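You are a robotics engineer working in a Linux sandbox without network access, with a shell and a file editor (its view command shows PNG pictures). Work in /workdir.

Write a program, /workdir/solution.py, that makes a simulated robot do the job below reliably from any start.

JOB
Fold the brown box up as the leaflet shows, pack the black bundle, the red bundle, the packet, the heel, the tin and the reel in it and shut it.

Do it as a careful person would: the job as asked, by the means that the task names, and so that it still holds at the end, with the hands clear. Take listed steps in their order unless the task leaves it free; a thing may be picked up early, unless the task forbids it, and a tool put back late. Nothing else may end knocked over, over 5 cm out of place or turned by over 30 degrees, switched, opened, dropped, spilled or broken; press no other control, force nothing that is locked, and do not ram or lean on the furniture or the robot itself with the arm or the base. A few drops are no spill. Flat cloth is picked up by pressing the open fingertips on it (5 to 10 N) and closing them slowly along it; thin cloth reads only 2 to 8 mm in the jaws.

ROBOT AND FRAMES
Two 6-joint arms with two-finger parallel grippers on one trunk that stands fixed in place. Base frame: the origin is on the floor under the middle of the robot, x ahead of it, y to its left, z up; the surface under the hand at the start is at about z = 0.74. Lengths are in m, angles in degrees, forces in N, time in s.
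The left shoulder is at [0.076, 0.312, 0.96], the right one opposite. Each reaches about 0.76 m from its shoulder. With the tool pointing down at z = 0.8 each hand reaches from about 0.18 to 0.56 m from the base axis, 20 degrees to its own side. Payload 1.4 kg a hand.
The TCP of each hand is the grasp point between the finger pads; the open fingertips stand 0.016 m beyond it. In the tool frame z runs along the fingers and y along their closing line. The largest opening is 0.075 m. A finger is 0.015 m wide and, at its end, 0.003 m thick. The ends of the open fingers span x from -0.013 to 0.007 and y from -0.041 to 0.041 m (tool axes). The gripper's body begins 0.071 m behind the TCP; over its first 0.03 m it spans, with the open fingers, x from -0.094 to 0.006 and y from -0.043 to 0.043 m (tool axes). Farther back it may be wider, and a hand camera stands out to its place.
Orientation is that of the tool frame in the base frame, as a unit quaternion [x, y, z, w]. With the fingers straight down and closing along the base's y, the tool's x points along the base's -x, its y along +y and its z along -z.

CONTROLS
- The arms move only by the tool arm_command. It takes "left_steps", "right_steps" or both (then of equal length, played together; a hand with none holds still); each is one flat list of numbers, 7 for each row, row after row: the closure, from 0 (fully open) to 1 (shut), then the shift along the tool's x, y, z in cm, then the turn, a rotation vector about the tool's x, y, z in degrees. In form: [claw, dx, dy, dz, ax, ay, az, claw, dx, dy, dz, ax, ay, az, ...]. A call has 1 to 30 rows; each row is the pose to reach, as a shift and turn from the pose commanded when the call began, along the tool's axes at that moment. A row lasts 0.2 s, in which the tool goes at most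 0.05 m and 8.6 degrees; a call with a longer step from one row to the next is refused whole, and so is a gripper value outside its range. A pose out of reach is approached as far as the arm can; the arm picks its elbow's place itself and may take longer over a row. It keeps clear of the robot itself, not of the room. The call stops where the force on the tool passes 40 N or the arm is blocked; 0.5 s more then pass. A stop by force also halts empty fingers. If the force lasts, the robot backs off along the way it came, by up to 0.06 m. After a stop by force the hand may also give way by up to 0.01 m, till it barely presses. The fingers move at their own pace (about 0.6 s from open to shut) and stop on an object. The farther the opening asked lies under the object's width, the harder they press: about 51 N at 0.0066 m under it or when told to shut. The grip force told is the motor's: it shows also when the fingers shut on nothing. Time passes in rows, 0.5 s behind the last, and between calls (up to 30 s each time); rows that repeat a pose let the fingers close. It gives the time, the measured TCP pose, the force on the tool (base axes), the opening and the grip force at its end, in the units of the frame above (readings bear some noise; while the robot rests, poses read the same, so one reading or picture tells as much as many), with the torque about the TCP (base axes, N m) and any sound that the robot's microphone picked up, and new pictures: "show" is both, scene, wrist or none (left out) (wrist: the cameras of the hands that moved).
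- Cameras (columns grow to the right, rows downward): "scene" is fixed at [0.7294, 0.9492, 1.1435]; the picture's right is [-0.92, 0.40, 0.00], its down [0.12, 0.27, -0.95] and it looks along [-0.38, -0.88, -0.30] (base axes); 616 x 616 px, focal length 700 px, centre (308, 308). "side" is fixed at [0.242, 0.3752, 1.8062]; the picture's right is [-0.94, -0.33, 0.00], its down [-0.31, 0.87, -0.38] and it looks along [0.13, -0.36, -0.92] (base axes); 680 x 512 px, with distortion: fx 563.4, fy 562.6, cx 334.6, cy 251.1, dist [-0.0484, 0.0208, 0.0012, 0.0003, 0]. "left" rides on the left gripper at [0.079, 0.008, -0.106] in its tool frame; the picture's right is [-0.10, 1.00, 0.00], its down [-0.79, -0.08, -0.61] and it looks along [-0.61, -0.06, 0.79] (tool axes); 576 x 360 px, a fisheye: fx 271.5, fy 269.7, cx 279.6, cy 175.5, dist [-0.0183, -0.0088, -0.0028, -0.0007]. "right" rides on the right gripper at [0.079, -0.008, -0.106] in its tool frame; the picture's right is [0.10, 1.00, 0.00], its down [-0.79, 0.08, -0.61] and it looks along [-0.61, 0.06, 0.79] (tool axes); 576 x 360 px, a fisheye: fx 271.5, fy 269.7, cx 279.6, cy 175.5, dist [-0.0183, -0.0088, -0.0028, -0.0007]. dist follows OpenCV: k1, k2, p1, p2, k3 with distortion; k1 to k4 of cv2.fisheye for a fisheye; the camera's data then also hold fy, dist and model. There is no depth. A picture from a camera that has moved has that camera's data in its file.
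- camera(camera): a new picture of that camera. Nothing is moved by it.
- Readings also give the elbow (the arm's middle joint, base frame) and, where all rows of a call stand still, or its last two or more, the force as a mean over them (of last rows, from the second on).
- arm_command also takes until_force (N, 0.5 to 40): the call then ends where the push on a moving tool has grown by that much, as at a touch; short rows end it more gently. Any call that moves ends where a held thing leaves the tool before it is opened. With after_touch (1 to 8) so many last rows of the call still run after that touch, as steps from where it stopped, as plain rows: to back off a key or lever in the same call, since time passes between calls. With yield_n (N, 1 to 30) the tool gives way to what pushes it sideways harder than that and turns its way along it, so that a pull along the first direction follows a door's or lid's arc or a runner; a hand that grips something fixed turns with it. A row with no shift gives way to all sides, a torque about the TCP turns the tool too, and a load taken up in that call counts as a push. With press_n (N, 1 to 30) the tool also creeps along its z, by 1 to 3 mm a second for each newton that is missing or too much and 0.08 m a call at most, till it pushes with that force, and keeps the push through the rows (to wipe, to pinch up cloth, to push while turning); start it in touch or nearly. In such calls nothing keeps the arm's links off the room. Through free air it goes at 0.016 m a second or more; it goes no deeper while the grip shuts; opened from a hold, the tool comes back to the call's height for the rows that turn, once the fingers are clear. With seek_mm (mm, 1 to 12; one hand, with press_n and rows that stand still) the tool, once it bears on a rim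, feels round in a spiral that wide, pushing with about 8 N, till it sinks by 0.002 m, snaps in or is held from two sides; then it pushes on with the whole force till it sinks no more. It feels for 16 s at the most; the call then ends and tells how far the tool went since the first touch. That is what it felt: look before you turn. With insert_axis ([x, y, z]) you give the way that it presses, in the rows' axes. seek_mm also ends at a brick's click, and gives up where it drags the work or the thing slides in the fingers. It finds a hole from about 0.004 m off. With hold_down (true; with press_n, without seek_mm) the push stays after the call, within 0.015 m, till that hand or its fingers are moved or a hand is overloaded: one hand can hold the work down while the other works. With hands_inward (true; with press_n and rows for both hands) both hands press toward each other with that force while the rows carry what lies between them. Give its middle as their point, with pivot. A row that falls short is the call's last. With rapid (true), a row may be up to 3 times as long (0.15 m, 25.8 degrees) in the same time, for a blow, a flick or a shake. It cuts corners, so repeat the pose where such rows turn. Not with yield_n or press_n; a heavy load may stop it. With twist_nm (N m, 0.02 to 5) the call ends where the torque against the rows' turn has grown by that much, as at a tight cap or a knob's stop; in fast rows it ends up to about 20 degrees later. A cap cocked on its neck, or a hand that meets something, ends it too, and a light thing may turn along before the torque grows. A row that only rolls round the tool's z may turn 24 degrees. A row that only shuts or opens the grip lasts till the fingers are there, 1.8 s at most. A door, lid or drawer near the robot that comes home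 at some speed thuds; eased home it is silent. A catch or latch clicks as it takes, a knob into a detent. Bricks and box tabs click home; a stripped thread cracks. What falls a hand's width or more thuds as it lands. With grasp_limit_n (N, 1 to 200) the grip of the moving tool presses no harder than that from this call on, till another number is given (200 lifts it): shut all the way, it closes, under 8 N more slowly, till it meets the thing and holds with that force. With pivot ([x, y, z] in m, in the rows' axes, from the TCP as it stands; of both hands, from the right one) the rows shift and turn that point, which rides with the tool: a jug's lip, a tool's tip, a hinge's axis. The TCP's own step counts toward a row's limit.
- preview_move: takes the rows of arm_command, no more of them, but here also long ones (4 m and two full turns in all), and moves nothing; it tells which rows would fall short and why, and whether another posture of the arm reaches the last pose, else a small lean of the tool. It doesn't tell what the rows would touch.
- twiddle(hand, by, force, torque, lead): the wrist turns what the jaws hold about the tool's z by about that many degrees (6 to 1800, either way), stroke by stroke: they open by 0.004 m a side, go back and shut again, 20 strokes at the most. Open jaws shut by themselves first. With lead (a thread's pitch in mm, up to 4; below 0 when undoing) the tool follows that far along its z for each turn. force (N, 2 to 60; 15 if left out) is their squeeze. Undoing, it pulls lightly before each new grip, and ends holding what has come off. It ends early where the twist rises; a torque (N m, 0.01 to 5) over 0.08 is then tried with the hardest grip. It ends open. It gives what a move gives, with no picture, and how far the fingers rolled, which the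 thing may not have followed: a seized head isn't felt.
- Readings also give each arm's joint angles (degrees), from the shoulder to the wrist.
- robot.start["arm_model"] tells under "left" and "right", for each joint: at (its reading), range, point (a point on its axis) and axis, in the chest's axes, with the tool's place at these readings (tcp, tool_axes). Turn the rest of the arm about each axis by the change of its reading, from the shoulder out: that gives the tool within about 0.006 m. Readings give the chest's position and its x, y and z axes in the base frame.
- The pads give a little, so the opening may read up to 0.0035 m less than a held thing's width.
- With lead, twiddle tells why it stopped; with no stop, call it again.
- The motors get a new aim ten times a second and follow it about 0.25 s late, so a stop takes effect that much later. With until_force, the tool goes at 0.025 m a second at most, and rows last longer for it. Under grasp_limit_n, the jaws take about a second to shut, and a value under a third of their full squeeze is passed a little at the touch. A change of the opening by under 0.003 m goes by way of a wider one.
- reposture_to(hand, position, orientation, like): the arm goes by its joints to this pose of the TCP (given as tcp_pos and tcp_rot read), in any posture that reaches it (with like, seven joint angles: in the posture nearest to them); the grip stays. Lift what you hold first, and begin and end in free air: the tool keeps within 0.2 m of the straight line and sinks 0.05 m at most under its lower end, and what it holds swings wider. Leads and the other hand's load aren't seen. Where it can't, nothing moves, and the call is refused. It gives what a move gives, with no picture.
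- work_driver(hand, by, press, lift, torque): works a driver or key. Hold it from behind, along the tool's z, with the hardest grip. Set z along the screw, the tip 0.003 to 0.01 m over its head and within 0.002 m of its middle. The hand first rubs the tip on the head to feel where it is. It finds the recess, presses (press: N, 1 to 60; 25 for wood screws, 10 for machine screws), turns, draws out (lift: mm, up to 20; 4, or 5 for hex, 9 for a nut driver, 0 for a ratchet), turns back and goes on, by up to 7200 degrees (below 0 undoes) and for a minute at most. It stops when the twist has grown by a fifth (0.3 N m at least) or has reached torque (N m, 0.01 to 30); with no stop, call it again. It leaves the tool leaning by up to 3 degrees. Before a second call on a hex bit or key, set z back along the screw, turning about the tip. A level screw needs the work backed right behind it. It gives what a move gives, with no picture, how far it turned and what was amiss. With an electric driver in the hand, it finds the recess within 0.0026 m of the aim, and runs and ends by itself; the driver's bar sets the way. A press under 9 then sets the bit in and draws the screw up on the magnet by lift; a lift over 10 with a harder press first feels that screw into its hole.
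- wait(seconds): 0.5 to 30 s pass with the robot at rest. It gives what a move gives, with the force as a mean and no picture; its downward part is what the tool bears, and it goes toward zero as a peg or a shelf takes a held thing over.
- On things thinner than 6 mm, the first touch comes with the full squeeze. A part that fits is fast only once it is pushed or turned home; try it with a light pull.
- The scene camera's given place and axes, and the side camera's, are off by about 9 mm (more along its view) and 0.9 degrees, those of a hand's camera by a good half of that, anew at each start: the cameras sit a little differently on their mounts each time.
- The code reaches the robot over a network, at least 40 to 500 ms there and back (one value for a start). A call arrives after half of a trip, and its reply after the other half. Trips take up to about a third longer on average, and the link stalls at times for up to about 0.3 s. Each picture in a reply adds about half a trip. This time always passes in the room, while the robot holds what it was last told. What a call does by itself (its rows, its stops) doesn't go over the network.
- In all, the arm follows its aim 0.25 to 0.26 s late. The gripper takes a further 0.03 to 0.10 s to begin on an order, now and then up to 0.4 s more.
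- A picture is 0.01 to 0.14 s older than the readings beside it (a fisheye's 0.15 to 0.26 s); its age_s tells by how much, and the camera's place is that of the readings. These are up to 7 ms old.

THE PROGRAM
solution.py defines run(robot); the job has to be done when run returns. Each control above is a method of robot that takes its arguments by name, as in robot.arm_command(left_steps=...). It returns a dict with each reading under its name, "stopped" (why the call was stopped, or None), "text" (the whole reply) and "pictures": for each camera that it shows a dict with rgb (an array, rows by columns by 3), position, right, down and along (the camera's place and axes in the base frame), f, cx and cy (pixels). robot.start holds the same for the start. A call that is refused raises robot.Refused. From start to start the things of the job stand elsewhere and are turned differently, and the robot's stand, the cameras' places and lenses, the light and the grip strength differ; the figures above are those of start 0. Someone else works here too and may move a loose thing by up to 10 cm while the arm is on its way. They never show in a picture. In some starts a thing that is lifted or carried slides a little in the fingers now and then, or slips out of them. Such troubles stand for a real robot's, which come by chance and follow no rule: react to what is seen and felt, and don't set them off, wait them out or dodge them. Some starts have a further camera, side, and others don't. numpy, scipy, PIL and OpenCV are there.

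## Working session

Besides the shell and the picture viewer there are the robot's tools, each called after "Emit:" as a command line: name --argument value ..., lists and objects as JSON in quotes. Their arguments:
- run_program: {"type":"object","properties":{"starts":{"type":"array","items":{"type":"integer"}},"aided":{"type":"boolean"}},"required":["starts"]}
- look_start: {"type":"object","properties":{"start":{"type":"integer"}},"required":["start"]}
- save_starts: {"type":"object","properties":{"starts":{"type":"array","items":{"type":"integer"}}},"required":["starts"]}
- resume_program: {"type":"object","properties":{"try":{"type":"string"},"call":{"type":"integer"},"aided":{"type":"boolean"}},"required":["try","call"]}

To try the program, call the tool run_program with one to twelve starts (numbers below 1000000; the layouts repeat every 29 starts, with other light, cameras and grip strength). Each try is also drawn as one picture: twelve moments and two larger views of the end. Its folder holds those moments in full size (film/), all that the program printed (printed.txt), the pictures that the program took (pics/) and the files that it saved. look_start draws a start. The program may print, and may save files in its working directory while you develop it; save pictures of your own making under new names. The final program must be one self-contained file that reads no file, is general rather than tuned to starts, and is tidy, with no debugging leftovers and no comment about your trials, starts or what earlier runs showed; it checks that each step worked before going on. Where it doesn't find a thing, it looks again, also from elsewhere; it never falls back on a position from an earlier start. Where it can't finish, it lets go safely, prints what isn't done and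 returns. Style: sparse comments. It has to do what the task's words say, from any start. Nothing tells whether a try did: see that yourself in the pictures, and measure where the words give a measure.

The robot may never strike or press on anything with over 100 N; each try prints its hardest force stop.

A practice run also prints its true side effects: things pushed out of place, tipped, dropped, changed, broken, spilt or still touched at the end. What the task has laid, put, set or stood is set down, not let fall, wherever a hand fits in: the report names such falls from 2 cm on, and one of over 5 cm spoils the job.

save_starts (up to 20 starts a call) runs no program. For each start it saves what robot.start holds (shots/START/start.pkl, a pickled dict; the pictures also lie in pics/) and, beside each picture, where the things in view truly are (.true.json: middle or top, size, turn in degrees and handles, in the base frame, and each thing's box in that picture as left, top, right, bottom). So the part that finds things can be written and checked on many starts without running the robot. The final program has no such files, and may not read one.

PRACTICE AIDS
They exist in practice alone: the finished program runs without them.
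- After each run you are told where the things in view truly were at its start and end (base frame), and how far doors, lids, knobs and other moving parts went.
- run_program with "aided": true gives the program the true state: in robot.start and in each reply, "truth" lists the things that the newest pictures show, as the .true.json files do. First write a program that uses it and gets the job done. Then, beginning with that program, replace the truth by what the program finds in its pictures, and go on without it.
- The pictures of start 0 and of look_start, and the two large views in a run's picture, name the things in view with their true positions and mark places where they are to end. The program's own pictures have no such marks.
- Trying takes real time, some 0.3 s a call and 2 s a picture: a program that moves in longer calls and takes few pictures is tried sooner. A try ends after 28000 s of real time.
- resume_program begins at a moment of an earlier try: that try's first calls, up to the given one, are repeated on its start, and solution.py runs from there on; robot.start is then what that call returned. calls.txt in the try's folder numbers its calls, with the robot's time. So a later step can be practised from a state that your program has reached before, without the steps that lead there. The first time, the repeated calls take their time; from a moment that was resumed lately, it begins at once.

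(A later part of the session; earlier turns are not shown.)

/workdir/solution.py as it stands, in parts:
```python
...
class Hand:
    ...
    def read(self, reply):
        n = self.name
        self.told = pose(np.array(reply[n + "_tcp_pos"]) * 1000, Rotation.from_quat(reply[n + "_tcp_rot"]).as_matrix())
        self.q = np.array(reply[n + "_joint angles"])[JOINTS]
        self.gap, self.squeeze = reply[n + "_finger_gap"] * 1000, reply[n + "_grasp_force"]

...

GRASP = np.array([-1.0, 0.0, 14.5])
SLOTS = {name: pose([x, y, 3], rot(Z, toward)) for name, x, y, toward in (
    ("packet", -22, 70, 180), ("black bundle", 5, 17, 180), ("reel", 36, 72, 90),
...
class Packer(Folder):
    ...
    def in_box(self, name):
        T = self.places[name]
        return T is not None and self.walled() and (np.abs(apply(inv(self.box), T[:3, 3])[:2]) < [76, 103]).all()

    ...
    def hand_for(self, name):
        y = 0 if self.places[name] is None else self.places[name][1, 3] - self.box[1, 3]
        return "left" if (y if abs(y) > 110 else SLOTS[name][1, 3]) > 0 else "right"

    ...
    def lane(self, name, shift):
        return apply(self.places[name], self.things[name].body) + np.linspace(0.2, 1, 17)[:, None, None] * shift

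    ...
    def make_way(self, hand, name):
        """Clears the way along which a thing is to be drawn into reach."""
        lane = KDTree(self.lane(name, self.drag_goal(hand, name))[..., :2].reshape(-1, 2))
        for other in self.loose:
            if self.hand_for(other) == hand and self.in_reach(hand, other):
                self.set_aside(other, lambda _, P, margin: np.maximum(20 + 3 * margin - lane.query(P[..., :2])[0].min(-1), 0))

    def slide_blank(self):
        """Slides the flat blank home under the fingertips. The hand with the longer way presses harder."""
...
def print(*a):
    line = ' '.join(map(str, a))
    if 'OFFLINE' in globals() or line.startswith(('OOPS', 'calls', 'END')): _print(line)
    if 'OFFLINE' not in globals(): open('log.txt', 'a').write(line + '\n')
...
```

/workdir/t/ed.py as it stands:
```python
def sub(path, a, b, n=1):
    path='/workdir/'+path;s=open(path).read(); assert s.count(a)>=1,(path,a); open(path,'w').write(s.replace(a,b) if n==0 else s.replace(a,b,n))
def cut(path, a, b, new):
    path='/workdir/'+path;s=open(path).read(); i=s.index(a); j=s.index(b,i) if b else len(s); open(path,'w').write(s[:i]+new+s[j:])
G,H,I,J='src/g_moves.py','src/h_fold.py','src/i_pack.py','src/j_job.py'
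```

```bash
cd /workdir && cat src/h_fold.py
```

```text
# ---- folding

SIDE_LEANS = leans((90, 10, 45, 180), (135, 10, 25, 180))
EAR_LEANS = {"front": leans((0, -13, 44, 95), (25, -5, 40, 92), (45, 6, 34, 90), (90, 12, 10, 80), (150, 8, -12, 80)),
             "back": leans((0, 0, 28, 180), (90, -6, 5, 180), (150, -3, -10, 160))}
SIDE_FOLD = {"left": 147, "right": 138}
EAR_FOLDS = {"front": ((-122, 128), 146), "back": ((122, 128), 158)}
EARS = {"front": 76, "back": 85}                        # flatter ears jam their wall
ROLL_LEAN = lean(0, 25, 90)
EDGE_GRIPS = {"wing": ((244, 128), (-0.6, -1), (-1, 0)), "flap": ((301, 36), (-1, -0.6), (0, 1))}


class Folder(Worker):
    """Card springs back by some 40 %, so every crease is folded well past the angle at which it is to rest."""
    home = grip = None
    curled = 0                                          # how far the front strip stays rolled after a failed try

    def pinch_ear(self, hand, inward):
        """Tries to grip the flat back ear across its width, one finger in the slit beside it."""
        H, gap = self.hands[hand], 58

        def spot(z):
            return self.at(hand, [96, 103, z], *lean(25, inward), TIP - Y * gap / 2)

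        self.travel(hand, spot(16), gap, height=20 if apart(H.goal, spot(16))[0] < 60 else 110)
        self.aim(hand)
        self.go(hand, Step(spot(8), gap, pace=4))
        self.aim(hand)
        self.attempt(hand, Step(spot(0), pace=3), Step(spot(0), push=-8 * Z, rows=2))
        for opening, rows in ((53, 1), (49, 1), (45.7, 1), (42.5, 3), (39, 1)):
            self.attempt(hand, Step(None, opening, push=-8 * Z, rows=rows))
        if H.gap > 41.3:
            self.attempt(hand, Step(None, 30, push=-6 * Z, rows=2), Step(pose(Z) @ H.T, rows=2))
        return H.gap > 41

    def side_up(self, hand):
        H, name, other = self.hands[hand], hand + " side", OTHER[hand]
        self.hold(other, 0, 65, 18, 25)
        self.aim()
        for inward in (0.5, 0.5, 2, -1) * 2 + (None,):
            if self.angles[name] > 10:
                break
            if inward is None:
                raise Failed("the side wall stayed flat")
            if self.pinch_ear(hand, inward):
                crease = apply(self.frame(hand), MIRROR[hand] * [0, 106.5, MID])
                path = [about(crease, SIDE[hand] * self.box[:3, 0], a) @ H.T for a in (8, 16, 24, 32, 40, 48, 30)]
                self.attempt(hand, *[Step(T, pace=4) for T in path])
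                self.let_go(hand, 52, 30)
                self.expect(12, {name: 15})
                self.aim()
            else:
                self.let_up(hand, 14)

        def under(out):
            return pose(self.way(hand, out * Y)) @ self.against(hand, name, {}, (10, 147), *SIDE_LEANS(0), 2)[0]

        self.travel(hand, pose(4 * Z) @ under(22), 0, height=70)
        self.aim()
        self.rig.move(**{hand: [Step(under(18), pace=4), Step(under(0), pace=5)],
                         other: [Step(push=self.way(hand, [0, 3.5, -21]), rows=2)]})
        self.push_over(hand, name, (10, 142), SIDE_LEANS, SIDE_FOLD[hand], 7, 60, 20)
        self.expect(10, {name: 84})
        self.expect(10, {f"{hand} {which} ear": -5 for which in EARS})
        self.let_up(hand, 50)
        self.park(hand)
        self.let_up(other)

    def ear_in(self, hand, which):
        name, wall, leaning = f"{hand} {which} ear", hand + " side", EAR_LEANS[which]
        spot, end = EAR_FOLDS[which]
        dwell = 15 if which == "back" or self.angles[name] > 30 else 0
        T = self.against(hand, name, {}, spot, *leaning(self.angles[name]), 16)[0]
        self.travel(hand, pose(self.way(hand, rot(X, self.angles[wall]) @ Y * 40)) @ T, 0, height=80)
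        self.aim()
        side = self.angles[wall]
        self.go(hand, Step(self.against(hand, name, {}, spot, *leaning(self.angles[name]), 16)[0], pace=10))
        self.push_over(hand, name, spot, leaning, end, 1.3, 55, dwell,
                       lambda a: {wall: min(side + np.interp(a, [0, 10, 40, 90, 150], [0, 18, 18, 4, -3]),
                                           np.interp(a, [35, 70], [87, 77]))})
        self.expect(14, {name: 0.56 * end})
        self.expect(7, {wall: side - 4})
        self.let_up(hand, 45)

    def ears_out(self, hand):
        """The ears of one side that are still in the way of their wall."""
        return [w for w, least in EARS.items() if self.angles[f"{hand} {w} ear"] < least and self.angles[w] < 20]

    def ears_in(self, hand):
        self.hold(OTHER[hand], 112, 42, 19, 22)
        for which in self.ears_out(hand):
            self.ear_in(hand, which)
        self.park(hand)
        self.let_up(OTHER[hand], 60)

    def take_wall(self, hand):
        """Grips a side wall deep down and stands it upright."""
        H, name = self.hands[hand], hand + " side"

        def at(least=0.0):
            return self.grip_on(hand, name, {name: max(least, self.angles[name])}, (26, 121), (0.14, -1), (-1, 0))

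        self.travel(hand, at() @ pose(-50 * Z), 30, height=125)
        self.aim()
        self.go(hand, Step(at(), pace=8), Step(at(), 0, rows=4))
        self.check_grip(hand, 1, 5)
        self.go(hand, Step(at(86), pace=6))
        self.grip = inv(self.box) @ H.goal
        self.expect(4, {name: 86})

    def check_grip(self, hand, least, most):
        if not least < self.hands[hand].gap < most:
            raise Failed(f"the {hand} hand missed its grip")

    def raise_front(self, hand):
        """Lifts the nose of the box for the hand to grip the front strip, and lowers it while the strip is held up."""
        other, y = OTHER[hand], 10

        def held(lift, back, front, bend, force):
            self.box = self.home @ about(318.7 * X, Y, lift) @ about(79 * X, Y, back)
            T = self.grip_on(hand, "inner", dict(front=front, top=bend / 2, inner=bend / 2), (-157, y), (1, -0.47), (0, 1))
            push = rot(Y, lift + back + front) @ Z * force
            return Step(T, push=push, pace=12), Step(self.box @ self.grip, push=-push - Z * force, pace=12)

        def under(back, front, force, away=0.0):
            self.box = self.home @ about(79 * X, Y, back)
            T, normal = self.against(hand, "inner", dict(front=front, top=0, inner=0), (-160, y),
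                                     rot(Y, -back) @ lean(6, 25)[0], Y, away)
            return Step(T, push=normal * force, pace=8), Step(self.box @ self.grip, push=-Z * 2.5 * force, pace=8)

        def both(at, keys):
            self.rig.move(**dict(zip((hand, other), zip(*(at(*key) for key in keys)))))

        self.offset[hand] = np.eye(4)
        if self.angles["front"] < 35:
            self.go(other, held(0, 5, 0, 0, 0)[1], held(14, 10, 0, 0, 0)[1])
            straight, T = (held(14, 10, self.angles["front"], bend, 0)[0].T for bend in (0, 20))
            self.travel(hand, pose(-40 * straight[:3, 2]) @ T, 66, height=215, pace=14)
            self.go(hand, Step(T, pace=12), Step(T, 0, rows=5))
            self.check_grip(hand, 1, 5)
            both(held, between([(14, 10, 0, 20, 0), (10, 11, 22, 18, 3), (0, 13, 66, 12, 3), (0, 12, 92, 10, 3)], 4))
            both(held, [(0, 14, 60, 4, 0)])
            self.let_go(hand, 30, 40)
            self.go(hand, Step(under(14, 46, 0, 9)[0].T @ pose(-45 * Z), 0, pace=15))
        else:
            self.go(other, under(14, 0, 0)[1])
            self.travel(hand, under(14, self.angles["front"], 0, 9)[0].T @ pose(-45 * Z), 0, height=160)
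        self.go(hand, Step(under(14, max(46, self.angles["front"]), 0, 9)[0].T, pace=10))
        both(under, np.linspace((14, max(52, self.angles["front"]), 1), (0, 78, 3), 4))
        self.expect(6, dict(front=74, top=3, inner=3))

    def pin_wall(self, hand):
        """Stands the gripped wall upright and presses it on the table."""
        turn = about(apply(self.box, MIRROR[hand] * [0, 106.5, MID]), SIDE[hand] * self.box[:3, 0], 4)
        self.go(hand, Step(turn @ self.hands[hand].goal, pace=5), Step(None, push=-22 * Z, rows=3))

    def roll_front(self, hand, y=15):
        """Rolls the inner wall over the ears with the far finger; the near one backs the front wall at the end."""
        H, total = self.hands[hand], self.curled

        def spot(total):
            top = min(86, total * 0.8)
            F = frames(dict(front=90, top=top, inner=total - top))["inner"]
            P = apply(F, [-134.8 - np.interp(total, [0, 40, 90, 130, 180], [39, 40, 41, 38, 34]), y, 0])
            return P - X * np.interp(total, [0, 15, 90, 130], [5, 3, 1.5, 0]), F[:3, 2]

        def step(total, force, slack, rows):
            P, normal = spot(total)
            gap = np.clip((45 if total < 90 else spot(total)[0][0] + 80.5) + slack, 0, 75)
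            push = self.way(hand, normal * force * [1 if total < 90 else 0.3, 1, 1])
            return Step(self.at(hand, P, *ROLL_LEAN, TIP + Y * gap / 2), gap, push, pace=6, rows=rows)

        if self.curled > 90:
            self.travel(hand, self.at(hand, [-90, y, 85], *ROLL_LEAN), 75, height=130)
            self.go(hand, Step(self.at(hand, [-90, y, 35], *ROLL_LEAN), pace=6), *[
                Step(self.at(hand, rot(Y, a) @ X * -58 + [-79.5, y, -7], *ROLL_LEAN, TIP - Y * gap / 2), gap,
                     self.way(hand, rot(Y, a) @ Z * 3 * (a > 50)), pace=3)
                for a, gap in between([(50, 75), (90, 75), (90, 36)], 4)])
        elif self.curled:
            self.travel(hand, self.at(hand, [-136, y, 64], *ROLL_LEAN), 0, height=130)
            self.go(hand, *[Step(self.at(hand, [x, y, 64], *ROLL_LEAN, TIP + Y * gap / 2), gap, self.way(hand, [2, 0, -1]),
                                 pace=4) for x, gap in ((-90, 0), (-84, 55), (-55, 55))])
        else:
            for a in np.linspace(self.angles["front"], 90, 3)[1:]:
                T, normal = self.against(hand, "inner", dict(front=a), (-166, y), *ROLL_LEAN)
                self.go(hand, Step(T, push=normal * 3, pace=6))
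            self.go(hand, step(0, 3, 10, 6))
        self.expect(3, dict(front=90))
        self.expect(12, dict(top=45, inner=10))
        self.curled, self.rig.clicks = max(self.curled, 60), 0
        path, force, stuck = np.array([spot(t)[0] for t in range(181)]), 5.0, 0
        for _ in range(45):
            aim = min(total + 20, 140)
            self.go(hand, step(aim, force, np.interp(aim, [110, 140], [10, 3]), 2))
            total = np.linalg.norm((path - self.where(hand, TIP + Y * H.gap / 2))[:, ::2], axis=1).argmin()
            force, stuck = np.clip(force + (aim - total - 4) * 0.15, 3, 16), stuck + (force == 16)
            if total > 130:
                break
            if stuck > 2:                               # let an ear that was swung inward spring back
                self.go(hand, step(total, 1, 10, 2), step(70, 1, 10, 4), step(70, 1, 10, 4))
                total, force, stuck = 75, 6.0, 0
        else:
            raise Failed("the inner wall does not pass the ears")
        self.expect(3, {f"{h} side": 89 for h in HANDS} | {f"{h} front ear": 90 for h in HANDS})

    def press_wall(self, hand):
        """Presses on top of the double wall while the other hand holds it together."""
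        def at(z):
            return self.at(hand, [-73, 68, z], *lean(6, 23))

        if self.hands[hand].gap > 1:
            self.let_go(hand, 40)
        self.travel(hand, at(72), 0, height=90)
        self.aim()
        self.go(hand, Step(at(52), pace=4))
        for down in (8, 16, 24, 31):
            if self.rig.clicks < 2 and self.where(hand)[2] > 42:
                self.attempt(hand, Step(push=-down * Z, rows=3))
        self.let_up(hand)

    def latch_front(self, hand, y=15):
        """Squeezes the double wall low down, where its tabs don't jam, and wipes it downward till they click home."""
        H = self.hands[hand]

        def at(gap, z, down=0.0):
            return Step(self.at(hand, [max(gap, 8) / 2 - 80, y, z], *ROLL_LEAN), gap, -down * Z, pace=6, rows=3)

        def can_slide():
            return self.rig.clicks < 2 and H.gap < 12 and H.squeeze < 22

        for _ in range(6):
            for down in (4, 8, 12):
                self.attempt(hand, at(29, 12, down))
                if self.where(hand)[2] < 16:
                    break
            self.attempt(hand, at(21, 14, -2), at(0, 15, -2))
            self.check_grip(hand, 5, 25)
            self.curled = 95
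            self.expect(4, dict(top=75, inner=105))
            self.attempt(hand, Step(rows=2), squeeze=12)
            for down in (8, 14, 20):
                if can_slide() and self.where(hand)[2] > 5:
                    self.attempt(hand, Step(push=-down * Z, rows=3))
            if can_slide():
                self.attempt(hand, Step(push=-10 * Z, rows=2))
                self.press_wall(OTHER[hand])
            self.attempt(hand, Step(H.T, rows=3), squeeze=200)
            if self.rig.clicks >= 2:
                return
        raise Failed("the tabs did not click")

    def front_up(self):
        self.take_wall("right")
        if self.curled:
            self.shift_box("right", pose(22 * X) @ self.home)
        else:
            self.raise_front("left")
        self.pin_wall("right")
        self.aim(scan=["front"])
        if self.curled and self.angles["front"] > 80:
            self.travel("left", self.at("left", [-66, 15, 75], *ROLL_LEAN), 29)
        elif self.curled or self.angles["front"] > 55:
            self.roll_front("left")
        else:
            raise Failed("the front wall did not rise")
        self.latch_front("left")
        self.attempt("left", Step(None, 24, rows=2))
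        self.go("left", Step(self.at("left", [-76, 15, 80], *ROLL_LEAN), pace=12))
        self.let_go("right")

    def take_front(self, hand, low=26):
        """Grips the front wall, leaning out of the other hand's way."""
        def at(z):
            return self.at(hand, [-75.7, 80, z], *lean(0, 44, 90))

        self.travel(hand, at(71), 40, height=90)
        self.aim()
        self.go(hand, Step(at(71), pace=10), Step(at(low), pace=10), Step(at(low), 0, rows=4))
        self.check_grip(hand, 6, 13)
        self.aim()
        self.grip = inv(self.frame(hand)) @ self.hands[hand].T

    def placed(self, hand, x=0.0, y=0.0, yaw=0.0):
        return on_table(self.home[0, 3] + x, 0.3 * self.home[1, 3] + SIDE[hand] * y, SIDE[hand] * yaw)

    def loading(self, hand):
        """Where the box stands while this hand packs it: with its lid swung to the other side."""
        return self.placed("left", *{"left": (-5, -15, -25), "right": (45, 0, 28)}[hand])

    def shift_box(self, hand, target):
        """Slides the box by the hand that grips it."""
        T = target @ self.grip
        self.go(hand, Step(self.hands[hand].T, rows=2), Step(T, pace=7), Step(T, push=-4 * Z, rows=2))
        self.box = target

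    def edge_pose(self, hand, panel, back, lid, fold):
        return self.grip_on(hand, panel, {"back": back, "lid": lid, panel: fold}, *EDGE_GRIPS[panel.split()[-1]])

    def take_edge(self, hand, panel, height, tipped=False):
        """Grips a wing or the flap, with the jaws turned a little the way it is to fold."""
        def at(away):
            now = self.angles["back"], self.angles["lid"]
            straight, T = (self.edge_pose(hand, panel, *now, self.angles[panel] + a) for a in (0, 28))
            return pose(-away * straight[:3, 2]) @ T

        self.travel(hand, at(40), 70, height=height)
        self.aim(tipped=tipped)
        self.go(hand, Step(at(40), pace=10), Step(at(0), pace=10), Step(at(0), 0, rows=5))
        self.check_grip(hand, 1, 5)
        self.expect(40, {panel: self.angles[panel] + 28})

    def carry(self, hand, panel, *keys):
        """Leads a gripped panel through rows of: box x, y and yaw, back wall, lid, fold. The other hand leads the box."""
        B = inv(self.placed(hand)) @ self.box
        now = B[0, 3], SIDE[hand] * B[1, 3], SIDE[hand] * heading(B[:3, 0]), *map(self.angles.get, ("back", "lid", panel))
        steps, holds = [], []
        for a, b in zip((now, *keys), keys):
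            for key in between([a, b], int(np.abs(np.subtract(b, a)).max() / 8) + 1):
                self.box = self.placed(hand, *key[:3])
                steps.append(Step(self.edge_pose(hand, panel, *key[3:]), pace=16))
                holds.append(Step(self.box @ self.grip, push=-4 * Z, pace=16))
        self.rig.move(**{hand: steps, OTHER[hand]: holds})
        self.angles.update(zip(("back", "lid", panel), keys[-1][3:]))

    def back_up(self, hand):
        """The other hand tips the box for this one to take its wing, and lowers it while the lid is drawn upright."""
        other, first, wing = OTHER[hand], flat(self.box), hand + " wing"

        def at(yaw, tip, start=self.placed(hand)):
            turn = about(apply(start, -79 * X), Z, SIDE[hand] * yaw)
            return pose([yaw / 3, 0, min(tip / 2, 6)]) @ turn @ start @ about(-79 * X, Y, -tip)

        self.go(other, *[Step(at(34 * (t - 0.3) / 0.7, 30 * t, blend(first, self.placed(hand), t)) @ self.grip, pace=14)
                         for t in (0.3, 0.65, 1)])
        self.box = at(34, 30)
        self.expect(2.5, {n: self.angles[n] for n in ("back", "lid", "flap")})
        self.take_edge(hand, wing, 150, tipped=True)
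        off, steps, holds = self.box @ inv(at(34, 30)), [], []
        for t, back, lid, force in zip((0.2, 0.4, 0.6, 0.8, 1, 1, 1, 1), (14, 28, 42, 56, 70, 85, 98, 108),
                                       (-2, -4, -6, -8, -10, -13, -16, -18), (1.3, 2, 2.4, 2.7, 3, 4, 5, 5.5)):
            B = at(34 - 14 * back / 108, 30 * (1 - t))
            self.box = blend(off @ B, B, t)
            push = self.box[:3, :3] @ rot(Y, -back) @ Z * force
            steps.append(Step(self.edge_pose(hand, wing, back, lid, 28), push=push, pace=16))
            holds.append(Step(B @ self.grip, push=-push / 2 - 14 * t * t * Z, pace=16))
        self.rig.move(**{hand: steps, other: holds})
        self.rig.move(**{hand: [Step(self.edge_pose(hand, wing, 60, 0, 28), pace=16)],
                         other: [Step(B @ self.grip, push=-5 * Z)]})
        self.expect(25, dict(back=60, lid=0))

    def wing_in(self, hand):
        other, wing, first = OTHER[hand], hand + " wing", self.angles["back"] < 20
        self.take_front(other)
        if first:
            self.back_up(hand)
        else:
            self.shift_box(other, self.placed(hand, -5, 0, 12))
            self.take_edge(hand, wing, 170)
        self.carry(hand, wing, (5, 0, 0, 45, 62 if first else 45, max(50, self.angles[wing])), (30, 10, -18, 45, 45, 120),
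                   (45, 20, -30, 45, 54, 167))
        self.rig.wait(30)
        self.carry(hand, wing, (25, 10, -18, 42, 36, 120), (5, 0, -5, 40, 32, 92))
        self.let_go(hand, 40)
        self.expect(8, {"back": 35, "lid": 18, wing: 87})
        self.park(hand)
        self.shift_box(other, self.placed(hand))
        self.let_go(other, 40)

    def flap_in(self):
        self.take_front("right")
        self.shift_box("right", self.placed("left", -40, 0, 36))
        self.take_edge("left", "flap", 200)
        self.carry("left", "flap", (-10, 0, 15, 20, 8, 144))
        self.rig.wait(30)
        self.carry("left", "flap", (-5, 0, 15, 34, 16, 78))
        self.let_go("left", 40)
        self.expect(8, dict(back=27, lid=18, flap=70))
        self.park("left")
        self.shift_box("right", self.placed("left", 10))
        self.let_go("right", 40)
```

```bash
cd /workdir && cat > /tmp/e2.py <<'EOF'
exec(open('/workdir/t/ed.py').read())
sub(I,'GRASP = np.array([-1.0, 0.0, 14.5])\n','GRASP = np.array([-1.0, 0.0, 14.5])                     # the foot of a held thing in the tool frame\n')
EOF
python3 /tmp/e2.py; cat src/*.py > solution.py; python3 -m pyflakes solution.py 2>&1 | head; python3 -c "
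import solution
print([29*(1380+37*i)+l for i,l in enumerate((25,27,28,4,5,7,10,15,16,18,13,2))])"; awk 'length>125' solution.py | wc -l; cp solution.py keep/solution_104.py; cp -r src keep/src_104; df -h /workdir | tail -1
```

```text
python3.13: No module named pyflakes
[40045, 41120, 42194, 43243, 44317, 45392, 46468, 47546, 48620, 49695, 50763, 51825]
2
/dev/vda        252G  5.5G   76G   7% /
```

```bash
cd /workdir && awk 'length>124 {print FILENAME": "length": "$0}' src/*.py
```

```text
src/i_pack.py: 127:             unsure = [name for name in names if self.places[name] is None or self.in_box(name) and self.hand_for(name) == hand]
src/i_pack.py: 126:                 self.set_aside(other, lambda _, P, margin: np.maximum(20 + 3 * margin - lane.query(P[..., :2])[0].min(-1), 0))
```

```bash
cd /workdir && cat > /tmp/e3.py <<'EOF'
exec(open('/workdir/t/ed.py').read())
sub(I,'[name for name in names if self.places[name] is None or self.in_box(name) and self.hand_for(name) == hand]','[n for n in names if self.places[n] is None or self.in_box(n) and self.hand_for(n) == hand]')
sub(I,'''.reshape(-1, 2))
        for other in self.loose:''','''.reshape(-1, 2))

        def intrusion(_, P, margin):
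            return np.maximum(20 + 3 * margin - lane.query(P[..., :2])[0].min(-1), 0)

        for other in self.loose:''')
sub(I,'lambda _, P, margin: np.maximum(20 + 3 * margin - lane.query(P[..., :2])[0].min(-1), 0))','intrusion)')
EOF
python3 /tmp/e3.py; python3 t/d4.py "(0,20)"; cat src/*.py > solution.py; python3 -c "import solution"; cp solution.py keep/solution_104.py; cp src/* keep/src_104/
```

```text
0 bla>370,290 | B P [reel G141 r184] R tin>400,-240 [red  G91 r30] R T [heel G65 r118] H
20 [blac F61 r20] bla>270,198 ree>510,191 pac>430,240 | B P R tin>300,-262 [red  F141 r25] R T H
```

Emit:
run_program --starts '[40045,41120,42194,43243,44317,45392,46468,47546,48620,49695,50763,51825]'

```text
start 40045: the program ran to its end; ended at 1292 s after 677 calls; force stops 0; side effects: none; picture: runs/104_start40045/film.png
truly, at the start (base frame, m): brown box middle [0.388, -0.047, 0.741], turned -106.0 degrees; black bundle middle [0.23, 0.19, 0.75], turned 12.0 degrees; brown box inside top [0.39, -0.047, 0.743], turned -106.0 degrees; red bundle middle [0.362, -0.312, 0.75], turned 141.0 degrees; packet middle [0.479, 0.174, 0.751], turned 108.0 degrees; heel middle [0.523, -0.315, 0.751], turned 99.0 degrees; tin middle [0.236, -0.285, 0.75], turned -116.0 degrees; reel middle [0.379, 0.213, 0.755], turned -145.0 degrees; brown box right side middle [0.352, -0.173, 0.741], turned to 0.0 degrees (shut 90.0, open 0.0); brown box right front ear middle [0.251, -0.144, 0.741], turned to -0.0 degrees (shut 90.0, open 0.0); brown box right back ear middle [0.451, -0.201, 0.741], turned to 0.0 degrees (shut 90.0, open 0.0); brown box wall top middle [0.261, -0.011, 0.741], turned to -0.0 degrees (shut 90.0, open 0.0); brown box inner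 wall middle [0.235, -0.003, 0.741], turned to -0.0 degrees (shut 90.0, open 0.0); brown box front wall middle [0.288, -0.018, 0.741], turned to -0.0 degrees (shut 90.0, open 0.0); brown box left front ear middle [0.323, 0.108, 0.741], turned to -0.0 degrees (shut 90.0, open 0.0); brown box back wall middle [0.488, -0.075, 0.741], turned to -0.0 degrees (shut 90.0, open 0.0)
truly, at the end (base frame, m): brown box middle [0.387, -0.015, 0.741], turned -66.0 degrees; black bundle middle [0.381, 0.012, 0.753], turned 110.0 degrees; brown box inside top [0.388, -0.014, 0.743], turned -66.0 degrees; red bundle middle [0.4, -0.029, 0.753], turned 113.0 degrees; packet middle [0.339, 0.039, 0.754], turned -156.0 degrees; heel middle [0.387, -0.089, 0.754], turned -156.0 degrees; tin middle [0.442, -0.066, 0.753], turned -47.0 degrees; reel middle [0.394, 0.061, 0.758], turned -174.0 degrees; brown box right side middle [0.43, -0.113, 0.766], turned to 89.7 degrees (shut 90.0, open 0.0); brown box wall top middle [0.317, -0.046, 0.791], turned to 80.6 degrees (shut 90.0, open 0.0); brown box left side middle [0.344, 0.083, 0.766], turned to 89.7 degrees (shut 90.0, open 0.0); brown box left lid wing middle [0.35, 0.08, 0.768], turned to 90.6 degrees (shut 90.0, open 0.0); brown box right lid wing middle [0.432, -0.107, 0.768], turned to 90.2 degrees (shut 90.0, open 0.0); brown box left back ear middle [0.424, 0.088, 0.766], turned to 90.0 degrees (shut 90.0, open 0.0); brown box front wall middle [0.314, -0.047, 0.766], turned to 89.5 degrees (shut 90.0, open 0.0); brown box inner wall middle [0.321, -0.044, 0.768], turned to 98.4 degrees (shut 90.0, open 0.0)
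truly, parts that move: brown box right side turns from 90 (shut) to 0 (open) degrees: 0 at the start, 0 to 141.2 on the way, 89.7 at the end; brown box right front ear turns from 90 (shut) to 0 (open) degrees: -0 at the start, -13.8 to 149.5 on the way, 89.6 at the end; brown box right back ear turns from 90 (shut) to 0 (open) degrees: 0 at the start, -13.8 to 170.9 on the way, 89.2 at the end; brown box wall top turns from 90 (shut) to 0 (open) degrees: -0 at the start, -0 to 98.5 on the way, 80.6 at the end; brown box inner wall turns from 90 (shut) to 0 (open) degrees: -0 at the start, -0 to 110.1 on the way, 98.4 at the end; brown box front wall turns from 90 (shut) to 0 (open) degrees: -0 at the start, -0 to 90.6 on the way, 89.5 at the end; brown box left front ear turns from 90 (shut) to 0 (open) degrees: -0 at the start, -52.8 to 149.8 on the way, 89.6 at the end; brown box back wall turns from 90 (shut) to 0 (open) degrees: -0 at the start, -0.6 to 90.5 on the way, 87.2 at the end
The box is folded, packed and shut.

start 41120: the program ran to its end; ended at 1333 s after 627 calls; force stops 0; side effects: none; picture: runs/104_start41120/film.png
truly, at the start (base frame, m): brown box middle [0.444, -0.017, 0.741], turned -90.0 degrees; black bundle middle [0.445, 0.208, 0.75], turned 82.0 degrees; brown box inside top [0.445, -0.017, 0.743], turned -90.0 degrees; red bundle middle [0.499, -0.265, 0.75], turned -137.0 degrees; packet middle [0.607, 0.19, 0.751], turned 28.0 degrees; heel middle [0.639, -0.229, 0.751], turned 125.0 degrees; tin middle [0.317, -0.231, 0.75], turned -1.0 degrees; reel middle [0.568, 0.263, 0.755], turned -81.0 degrees; yellow duster middle [0.423, -0.627, 0.74]; brown box right front ear middle [0.338, -0.147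, 0.741], turned to -0.0 degrees (shut 90.0, open 0.0); grey heel lift middle [0.692, 0.68, 0.744], turned -94.0 degrees
truly, at the end (base frame, m): brown box middle [0.394, -0.018, 0.741], turned -69.0 degrees; black bundle middle [0.389, 0.01, 0.753], turned 111.0 degrees; brown box inside top [0.395, -0.018, 0.743], turned -69.0 degrees; red bundle middle [0.408, -0.031, 0.753], turned -69.0 degrees; packet middle [0.348, 0.035, 0.754], turned 20.0 degrees; heel middle [0.39, -0.084, 0.754], turned -159.0 degrees; tin middle [0.45, -0.063, 0.753], turned 90.0 degrees; reel middle [0.403, 0.064, 0.758], turned -128.0 degrees; brown box right front ear middle [0.351, -0.118, 0.766], turned to 89.6 degrees (shut 90.0, open 0.0); brown box left lid wing middle [0.361, 0.078, 0.769], turned to 90.9 degrees (shut 90.0, open 0.0); brown box left side middle [0.355, 0.081, 0.766], turned to 89.6 degrees (shut 90.0, open 0.0); brown box right side middle [0.432, -0.118, 0.766], turned to 89.6 degrees (shut 90.0, open 0.0); brown box right lid wing middle [0.435, -0.112, 0.769], turned to 90.5 degrees (shut 90.0, open 0.0); brown box wall top middle [0.323, -0.046, 0.791], turned to 79.3 degrees (shut 90.0, open 0.0); brown box left back ear middle [0.436, 0.083, 0.766], turned to 89.7 degrees (shut 90.0, open 0.0); brown box front wall middle [0.32, -0.047, 0.766], turned to 89.5 degrees (shut 90.0, open 0.0)
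truly, parts that move: brown box right front ear turns from 90 (shut) to 0 (open) degrees: -0 at the start, -25.2 to 146 on the way, 89.6 at the end; brown box left front ear turns from 90 (shut) to 0 (open) degrees: -0 at the start, -62.4 to 152.1 on the way, 89.6 at the end; brown box right side turns from 90 (shut) to 0 (open) degrees: 0 at the start, 0 to 145.2 on the way, 89.6 at the end; brown box left side turns from 90 (shut) to 0 (open) degrees: 0 at the start, 0 to 155.9 on the way, 89.6 at the end; brown box inner wall turns from 90 (shut) to 0 (open) degrees: -0 at the start, -0 to 110.6 on the way, 99.7 at the end; brown box wall top turns from 90 (shut) to 0 (open) degrees: -0 at the start, -0 to 97.7 on the way, 79.3 at the end; brown box front wall turns from 90 (shut) to 0 (open) degrees: -0 at the start, -0.1 to 90.6 on the way, 89.5 at the end; brown box right back ear turns from 90 (shut) to 0 (open) degrees: 0 at the start, -25.2 to 163.4 on the way, 88.9 at the end
The box is folded, packed and shut.

start 42194: the program ran to its end; ended at 1270 s after 660 calls; force stops 0; side effects: none; picture: runs/104_start42194/film.png
truly, at the start (base frame, m): brown box middle [0.367, -0.025, 0.741], turned -79.0 degrees; black bundle middle [0.287, 0.164, 0.75], turned -75.0 degrees; brown box inside top [0.368, -0.024, 0.743], turned -79.0 degrees; red bundle middle [0.392, -0.278, 0.75], turned -81.0 degrees; packet middle [0.504, 0.191, 0.751], turned 41.0 degrees; heel middle [0.639, -0.21, 0.751], turned -147.0 degrees; tin middle [0.542, -0.226, 0.75], turned 41.0 degrees; reel middle [0.255, 0.233, 0.755], turned -164.0 degrees; brown box left side middle [0.341, 0.104, 0.741], turned to 0.0 degrees (shut 90.0, open 0.0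); brown box left back ear middle [0.443, 0.124, 0.741], turned to 0.0 degrees (shut 90.0, open 0.0); brown box left front ear middle [0.238, 0.083, 0.741], turned to -0.0 degrees (shut 90.0, open 0.0); brown box right front ear middle [0.289, -0.174, 0.741], turned to -0.0 degrees (shut 90.0, open 0.0); brown box left lid wing middle [0.545, 0.134, 0.741], turned to 0.0 degrees (shut 90.0, open 0.0); brown box right side middle [0.392, -0.153, 0.741], turned to 0.0 degrees (shut 90.0, open 0.0); brown box front wall middle [0.265, -0.045, 0.741], turned to -0.0 degrees (shut 90.0, open 0.0); brown box back wall middle [0.468, -0.005, 0.741], turned to -0.0 degrees (shut 90.0, open 0.0)
truly, at the end (base frame, m): brown box middle [0.386, -0.016, 0.741], turned -67.0 degrees; black bundle middle [0.381, 0.009, 0.753], turned -64.0 degrees; brown box inside top [0.387, -0.016, 0.743], turned -67.0 degrees; red bundle middle [0.401, -0.032, 0.753], turned -69.0 degrees; packet middle [0.339, 0.04, 0.754], turned 23.0 degrees; heel middle [0.385, -0.089, 0.754], turned 23.0 degrees; tin middle [0.447, -0.067, 0.753], turned 133.0 degrees; reel middle [0.392, 0.065, 0.758], turned -162.0 degrees; brown box right side middle [0.427, -0.114, 0.766], turned to 89.6 degrees (shut 90.0, open 0.0); brown box left lid wing middle [0.351, 0.079, 0.769], turned to 90.8 degrees (shut 90.0, open 0.0); brown box left side middle [0.344, 0.082, 0.766], turned to 89.6 degrees (shut 90.0, open 0.0); brown box wall top middle [0.316, -0.046, 0.791], turned to 79.9 degrees (shut 90.0, open 0.0); brown box right lid wing middle [0.43, -0.108, 0.769], turned to 90.0 degrees (shut 90.0, open 0.0); brown box left back ear middle [0.425, 0.086, 0.766], turned to 89.9 degrees (shut 90.0, open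 0.0); brown box front wall middle [0.313, -0.047, 0.766], turned to 89.5 degrees (shut 90.0, open 0.0); brown box inner wall middle [0.319, -0.044, 0.768], turned to 99.1 degrees (shut 90.0, open 0.0)
truly, parts that move: brown box left side turns from 90 (shut) to 0 (open) degrees: 0 at the start, 0 to 158.6 on the way, 89.6 at the end; brown box left back ear turns from 90 (shut) to 0 (open) degrees: 0 at the start, -71.4 to 167.1 on the way, 89.9 at the end; brown box left front ear turns from 90 (shut) to 0 (open) degrees: -0 at the start, -71.4 to 152 on the way, 89.6 at the end; brown box right front ear turns from 90 (shut) to 0 (open) degrees: -0 at the start, -8 to 148.6 on the way, 89.6 at the end; brown box left lid wing turns from 90 (shut) to 0 (open) degrees: 0 at the start, 0 to 159.7 on the way, 90.8 at the end; brown box right side turns from 90 (shut) to 0 (open) degrees: 0 at the start, 0 to 138.4 on the way, 89.6 at the end; brown box front wall turns from 90 (shut) to 0 (open) degrees: -0 at the start, -0 to 90.6 on the way, 89.5 at the end; brown box back wall turns from 90 (shut) to 0 (open) degrees: -0 at the start, -0.7 to 90.6 on the way, 87.4 at the end
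The box is folded, packed and shut.

start 43243: the program ran to its end; ended at 1384 s after 680 calls; force stops 0; side effects: none; picture: runs/104_start43243/film.png
truly, at the start (base frame, m): brown box middle [0.391, 0.046, 0.741], turned -108.0 degrees; black bundle middle [0.586, 0.332, 0.75], turned 157.0 degrees; brown box inside top [0.393, 0.045, 0.743], turned -108.0 degrees; red bundle middle [0.274, -0.235, 0.75], turned 85.0 degrees; packet middle [0.477, 0.256, 0.751], turned -82.0 degrees; heel middle [0.649, -0.241, 0.751], turned -158.0 degrees; tin middle [0.277, -0.151, 0.75], turned 81.0 degrees; reel middle [0.566, 0.236, 0.755], turned -17.0 degrees; brown box right side middle [0.35, -0.079, 0.741], turned to 0.0 degrees (shut 90.0, open 0.0); brown box right front ear middle [0.251, -0.046, 0.741], turned to -0.0 degrees (shut 90.0, open 0.0); brown box right back ear middle [0.449, -0.111, 0.741], turned to 0.0 degrees (shut 90.0, open 0.0); brown box front wall middle [0.292, 0.078, 0.741], turned to -0.0 degrees (shut 90.0, open 0.0); brown box wall top middle [0.266, 0.087, 0.741], turned to -0.0 degrees (shut 90.0, open 0.0); brown box back wall middle [0.49, 0.014, 0.741], turned to -0.0 degrees (shut 90.0, open 0.0); brown box inner wall middle [0.24, 0.095, 0.741], turned to -0.0 degrees (shut 90.0, open 0.0); brown box right lid wing middle [0.549, -0.133, 0.741], turned to 0.0 degrees (shut 90.0, open 0.0)
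truly, at the end (base frame, m): brown box middle [0.399, -0.009, 0.741], turned -67.0 degrees; black bundle middle [0.395, 0.019, 0.753], turned 110.0 degrees; brown box inside top [0.401, -0.008, 0.743], turned -67.0 degrees; red bundle middle [0.413, -0.024, 0.753], turned 111.0 degrees; packet middle [0.35, 0.044, 0.754], turned 24.0 degrees; heel middle [0.399, -0.078, 0.754], turned 24.0 degrees; tin middle [0.458, -0.052, 0.753], turned 174.0 degrees; reel middle [0.404, 0.068, 0.758], turned -62.0 degrees; brown box right front ear middle [0.359, -0.109, 0.766], turned to 89.6 degrees (shut 90.0, open 0.0); brown box left side middle [0.358, 0.09, 0.766], turned to 89.7 degrees (shut 90.0, open 0.0); brown box left lid wing middle [0.364, 0.087, 0.768], turned to 91.2 degrees (shut 90.0, open 0.0); brown box right side middle [0.441, -0.107, 0.766], turned to 89.7 degrees (shut 90.0, open 0.0); brown box left back ear middle [0.439, 0.094, 0.766], turned to 89.4 degrees (shut 90.0, open 0.0); brown box right lid wing middle [0.443, -0.1, 0.768], turned to 90.9 degrees (shut 90.0, open 0.0); brown box wall top middle [0.329, -0.038, 0.791], turned to 79.0 degrees (shut 90.0, open 0.0); brown box left front ear middle [0.299, 0.033, 0.766], turned to 89.6 degrees (shut 90.0, open 0.0)
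truly, parts that move: brown box right side turns from 90 (shut) to 0 (open) degrees: 0 at the start, 0 to 139.5 on the way, 89.7 at the end; brown box right front ear turns from 90 (shut) to 0 (open) degrees: -0 at the start, -10.3 to 147.8 on the way, 89.6 at the end; brown box right back ear turns from 90 (shut) to 0 (open) degrees: 0 at the start, -10.3 to 169.2 on the way, 85.9 at the end; brown box front wall turns from 90 (shut) to 0 (open) degrees: -0 at the start, -0 to 90.6 on the way, 89.5 at the end; brown box wall top turns from 90 (shut) to 0 (open) degrees: -0 at the start, -0 to 97.8 on the way, 79 at the end; brown box back wall turns from 90 (shut) to 0 (open) degrees: -0 at the start, -0.9 to 90.5 on the way, 87.4 at the end; brown box inner wall turns from 90 (shut) to 0 (open) degrees: -0 at the start, -0 to 109.5 on the way, 100 at the end; brown box right lid wing turns from 90 (shut) to 0 (open) degrees: 0 at the start, 0 to 160.2 on the way, 90.9 at the end
The box is folded, packed and shut.

start 44317: the program ran to its end; ended at 1333 s after 689 calls; force stops 2, the hardest at 40 N; side effects: none; picture: runs/104_start44317/film.png
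truly, at the start (base frame, m): brown box middle [0.436, 0.003, 0.741], turned -88.0 degrees; black bundle middle [0.379, 0.231, 0.75], turned 108.0 degrees; brown box inside top [0.437, 0.003, 0.743], turned -88.0 degrees; red bundle middle [0.507, -0.284, 0.75], turned -92.0 degrees; packet middle [0.653, 0.272, 0.751], turned 150.0 degrees; heel middle [0.398, -0.201, 0.751], turned 15.0 degrees; tin middle [0.621, -0.209, 0.75], turned 122.0 degrees; reel middle [0.538, 0.238, 0.755], turned -24.0 degrees; yellow duster middle [0.373, -0.627, 0.74]; brown box left front ear middle [0.326, 0.131, 0.741], turned to -0.0 degrees (shut 90.0, open 0.0); pink sock middle [0.64, -0.732, 0.743]; brown box right front ear middle [0.335, -0.131, 0.741], turned to -0.0 degrees (shut 90.0, open 0.0)
truly, at the end (base frame, m): brown box middle [0.387, -0.015, 0.741], turned -66.0 degrees; black bundle middle [0.386, 0.014, 0.753], turned 112.0 degrees; brown box inside top [0.389, -0.014, 0.743], turned -66.0 degrees; red bundle middle [0.399, -0.031, 0.753], turned -67.0 degrees; packet middle [0.341, 0.04, 0.754], turned -157.0 degrees; heel middle [0.388, -0.093, 0.754], turned -157.0 degrees; tin middle [0.443, -0.066, 0.753], turned -147.0 degrees; reel middle [0.393, 0.063, 0.758], turned -71.0 degrees; brown box right front ear middle [0.349, -0.116, 0.766], turned to 89.6 degrees (shut 90.0, open 0.0); brown box wall top middle [0.318, -0.045, 0.791], turned to 79.7 degrees (shut 90.0, open 0.0); brown box right lid wing middle [0.432, -0.107, 0.771], turned to 90.0 degrees (shut 90.0, open 0.0); brown box right side middle [0.43, -0.113, 0.766], turned to 89.5 degrees (shut 90.0, open 0.0); brown box left lid wing middle [0.35, 0.08, 0.771], turned to 90.3 degrees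 (shut 90.0, open 0.0); brown box left side middle [0.344, 0.083, 0.766], turned to 89.5 degrees (shut 90.0, open 0.0); brown box front wall middle [0.315, -0.047, 0.766], turned to 89.5 degrees (shut 90.0, open 0.0); brown box inner wall middle [0.321, -0.044, 0.768], turned to 99.3 degrees (shut 90.0, open 0.0)
truly, parts that move: brown box left front ear turns from 90 (shut) to 0 (open) degrees: -0 at the start, -70.3 to 154.1 on the way, 89.6 at the end; brown box right front ear turns from 90 (shut) to 0 (open) degrees: -0 at the start, -15.6 to 150.5 on the way, 89.6 at the end; brown box left side turns from 90 (shut) to 0 (open) degrees: 0 at the start, 0 to 158.2 on the way, 89.5 at the end; brown box right side turns from 90 (shut) to 0 (open) degrees: 0 at the start, 0 to 141.8 on the way, 89.5 at the end; brown box wall top turns from 90 (shut) to 0 (open) degrees: -0 at the start, -0 to 98.3 on the way, 79.7 at the end; brown box inner wall turns from 90 (shut) to 0 (open) degrees: -0 at the start, -0 to 110 on the way, 99.3 at the end; brown box front wall turns from 90 (shut) to 0 (open) degrees: -0 at the start, -0.1 to 90.6 on the way, 89.5 at the end; brown box left back ear turns from 90 (shut) to 0 (open) degrees: 0 at the start, -70.2 to 167.8 on the way, 93.1 at the end
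The box is folded, packed and shut.

start 45392: the program ran to its end; ended at 1336 s after 699 calls; force stops 0; side effects: none; picture: runs/104_start45392/film.png
truly, at the start (base frame, m): brown box middle [0.41, -0.048, 0.741], turned -116.0 degrees; black bundle middle [0.661, 0.072, 0.75], turned -74.0 degrees; brown box inside top [0.412, -0.049, 0.743], turned -116.0 degrees; red bundle middle [0.295, -0.308, 0.75], turned -157.0 degrees; packet middle [0.394, 0.188, 0.751], turned -21.0 degrees; heel middle [0.389, -0.306, 0.751], turned -108.0 degrees; tin middle [0.665, -0.325, 0.75], turned 37.0 degrees; reel middle [0.206, 0.162, 0.755], turned -60.0 degrees; brown box inner wall middle [0.267, 0.02, 0.741], turned to -0.0 degrees (shut 90.0, open 0.0); brown box wall top middle [0.291, 0.008, 0.741], turned to -0.0 degrees (shut 90.0, open 0.0); brown box front wall middle [0.316, -0.004, 0.741], turned to -0.0 degrees (shut 90.0, open 0.0); yellow duster middle [0.323, -0.677, 0.74]; brown box left front ear middle [0.372, 0.115, 0.741], turned to -0.0 degrees (shut 90.0, open 0.0); brown box right front ear middle [0.259, -0.121, 0.741], turned to -0.0 degrees (shut 90.0, open 0.0); brown box left side middle [0.467, 0.07, 0.741], turned to 0.0 degrees (shut 90.0, open 0.0); brown box right side middle [0.353, -0.167, 0.741], turned to 0.0 degrees (shut 90.0, open 0.0)
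truly, at the end (base frame, m): brown box middle [0.392, -0.015, 0.741], turned -67.0 degrees; black bundle middle [0.384, 0.014, 0.753], turned -64.0 degrees; brown box inside top [0.393, -0.014, 0.743], turned -67.0 degrees; red bundle middle [0.401, -0.027, 0.753], turned -68.0 degrees; heel middle [0.389, -0.093, 0.754], turned 24.0 degrees; tin middle [0.444, -0.068, 0.753], turned 131.0 degrees; reel middle [0.401, 0.065, 0.761], turned -159.0 degrees; brown box right front ear middle [0.352, -0.116, 0.766], turned to 89.6 degrees (shut 90.0, open 0.0); brown box right side middle [0.434, -0.113, 0.766], turned to 90.0 degrees (shut 90.0, open 0.0); brown box left side middle [0.35, 0.083, 0.766], turned to 89.7 degrees (shut 90.0, open 0.0); brown box left lid wing middle [0.356, 0.08, 0.768], turned to 91.3 degrees (shut 90.0, open 0.0); brown box wall top middle [0.322, -0.045, 0.791], turned to 79.8 degrees (shut 90.0, open 0.0); brown box right lid wing middle [0.436, -0.107, 0.768], turned to 89.6 degrees (shut 90.0, open 0.0); brown box left back ear middle [0.43, 0.088, 0.766], turned to 90.0 degrees (shut 90.0, open 0.0); brown box front wall middle [0.319, -0.046, 0.766], turned to 89.5 degrees (shut 90.0, open 0.0); brown box inner wall middle [0.325, -0.043, 0.768], turned to 99.2 degrees (shut 90.0, open 0.0)
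truly, parts that move: brown box inner wall turns from 90 (shut) to 0 (open) degrees: -0 at the start, -0 to 110.7 on the way, 99.2 at the end; brown box wall top turns from 90 (shut) to 0 (open) degrees: -0 at the start, -0 to 98.7 on the way, 79.8 at the end; brown box front wall turns from 90 (shut) to 0 (open) degrees: -0 at the start, -0.1 to 90.6 on the way, 89.5 at the end; brown box left front ear turns from 90 (shut) to 0 (open) degrees: -0 at the start, -64.8 to 150.2 on the way, 89.6 at the end; brown box right front ear turns from 90 (shut) to 0 (open) degrees: -0 at the start, -21.5 to 148.2 on the way, 89.6 at the end; brown box left side turns from 90 (shut) to 0 (open) degrees: 0 at the start, 0 to 156.6 on the way, 89.7 at the end; brown box right side turns from 90 (shut) to 0 (open) degrees: 0 at the start, 0 to 143.8 on the way, 90 at the end; brown box right back ear turns from 90 (shut) to 0 (open) degrees: 0 at the start, -21.4 to 171.6 on the way, 91.8 at the end
The box is folded, packed and shut.

start 46468: the program ran to its end; ended at 1183 s after 608 calls; force stops 0; side effects: none; picture: runs/104_start46468/film.png
truly, at the start (base frame, m): brown box middle [0.392, 0.04, 0.741], turned -90.0 degrees; black bundle middle [0.257, 0.29, 0.75], turned 21.0 degrees; brown box inside top [0.393, 0.04, 0.743], turned -90.0 degrees; red bundle middle [0.434, -0.251, 0.75], turned -116.0 degrees; packet middle [0.478, 0.25, 0.751], turned 163.0 degrees; heel middle [0.68, -0.226, 0.751], turned 73.0 degrees; tin middle [0.585, -0.205, 0.75], turned -2.0 degrees; reel middle [0.565, 0.24, 0.755], turned 147.0 degrees; yellow duster middle [0.373, -0.577, 0.74]; brown box left front ear middle [0.287, 0.172, 0.741], turned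 to -0.0 degrees (shut 90.0, open 0.0); brown box left side middle [0.392, 0.171, 0.741], turned to 0.0 degrees (shut 90.0, open 0.0); brown box right front ear middle [0.286, -0.091, 0.741], turned to -0.0 degrees (shut 90.0, open 0.0); grey heel lift middle [0.642, 0.73, 0.744], turned -94.0 degrees
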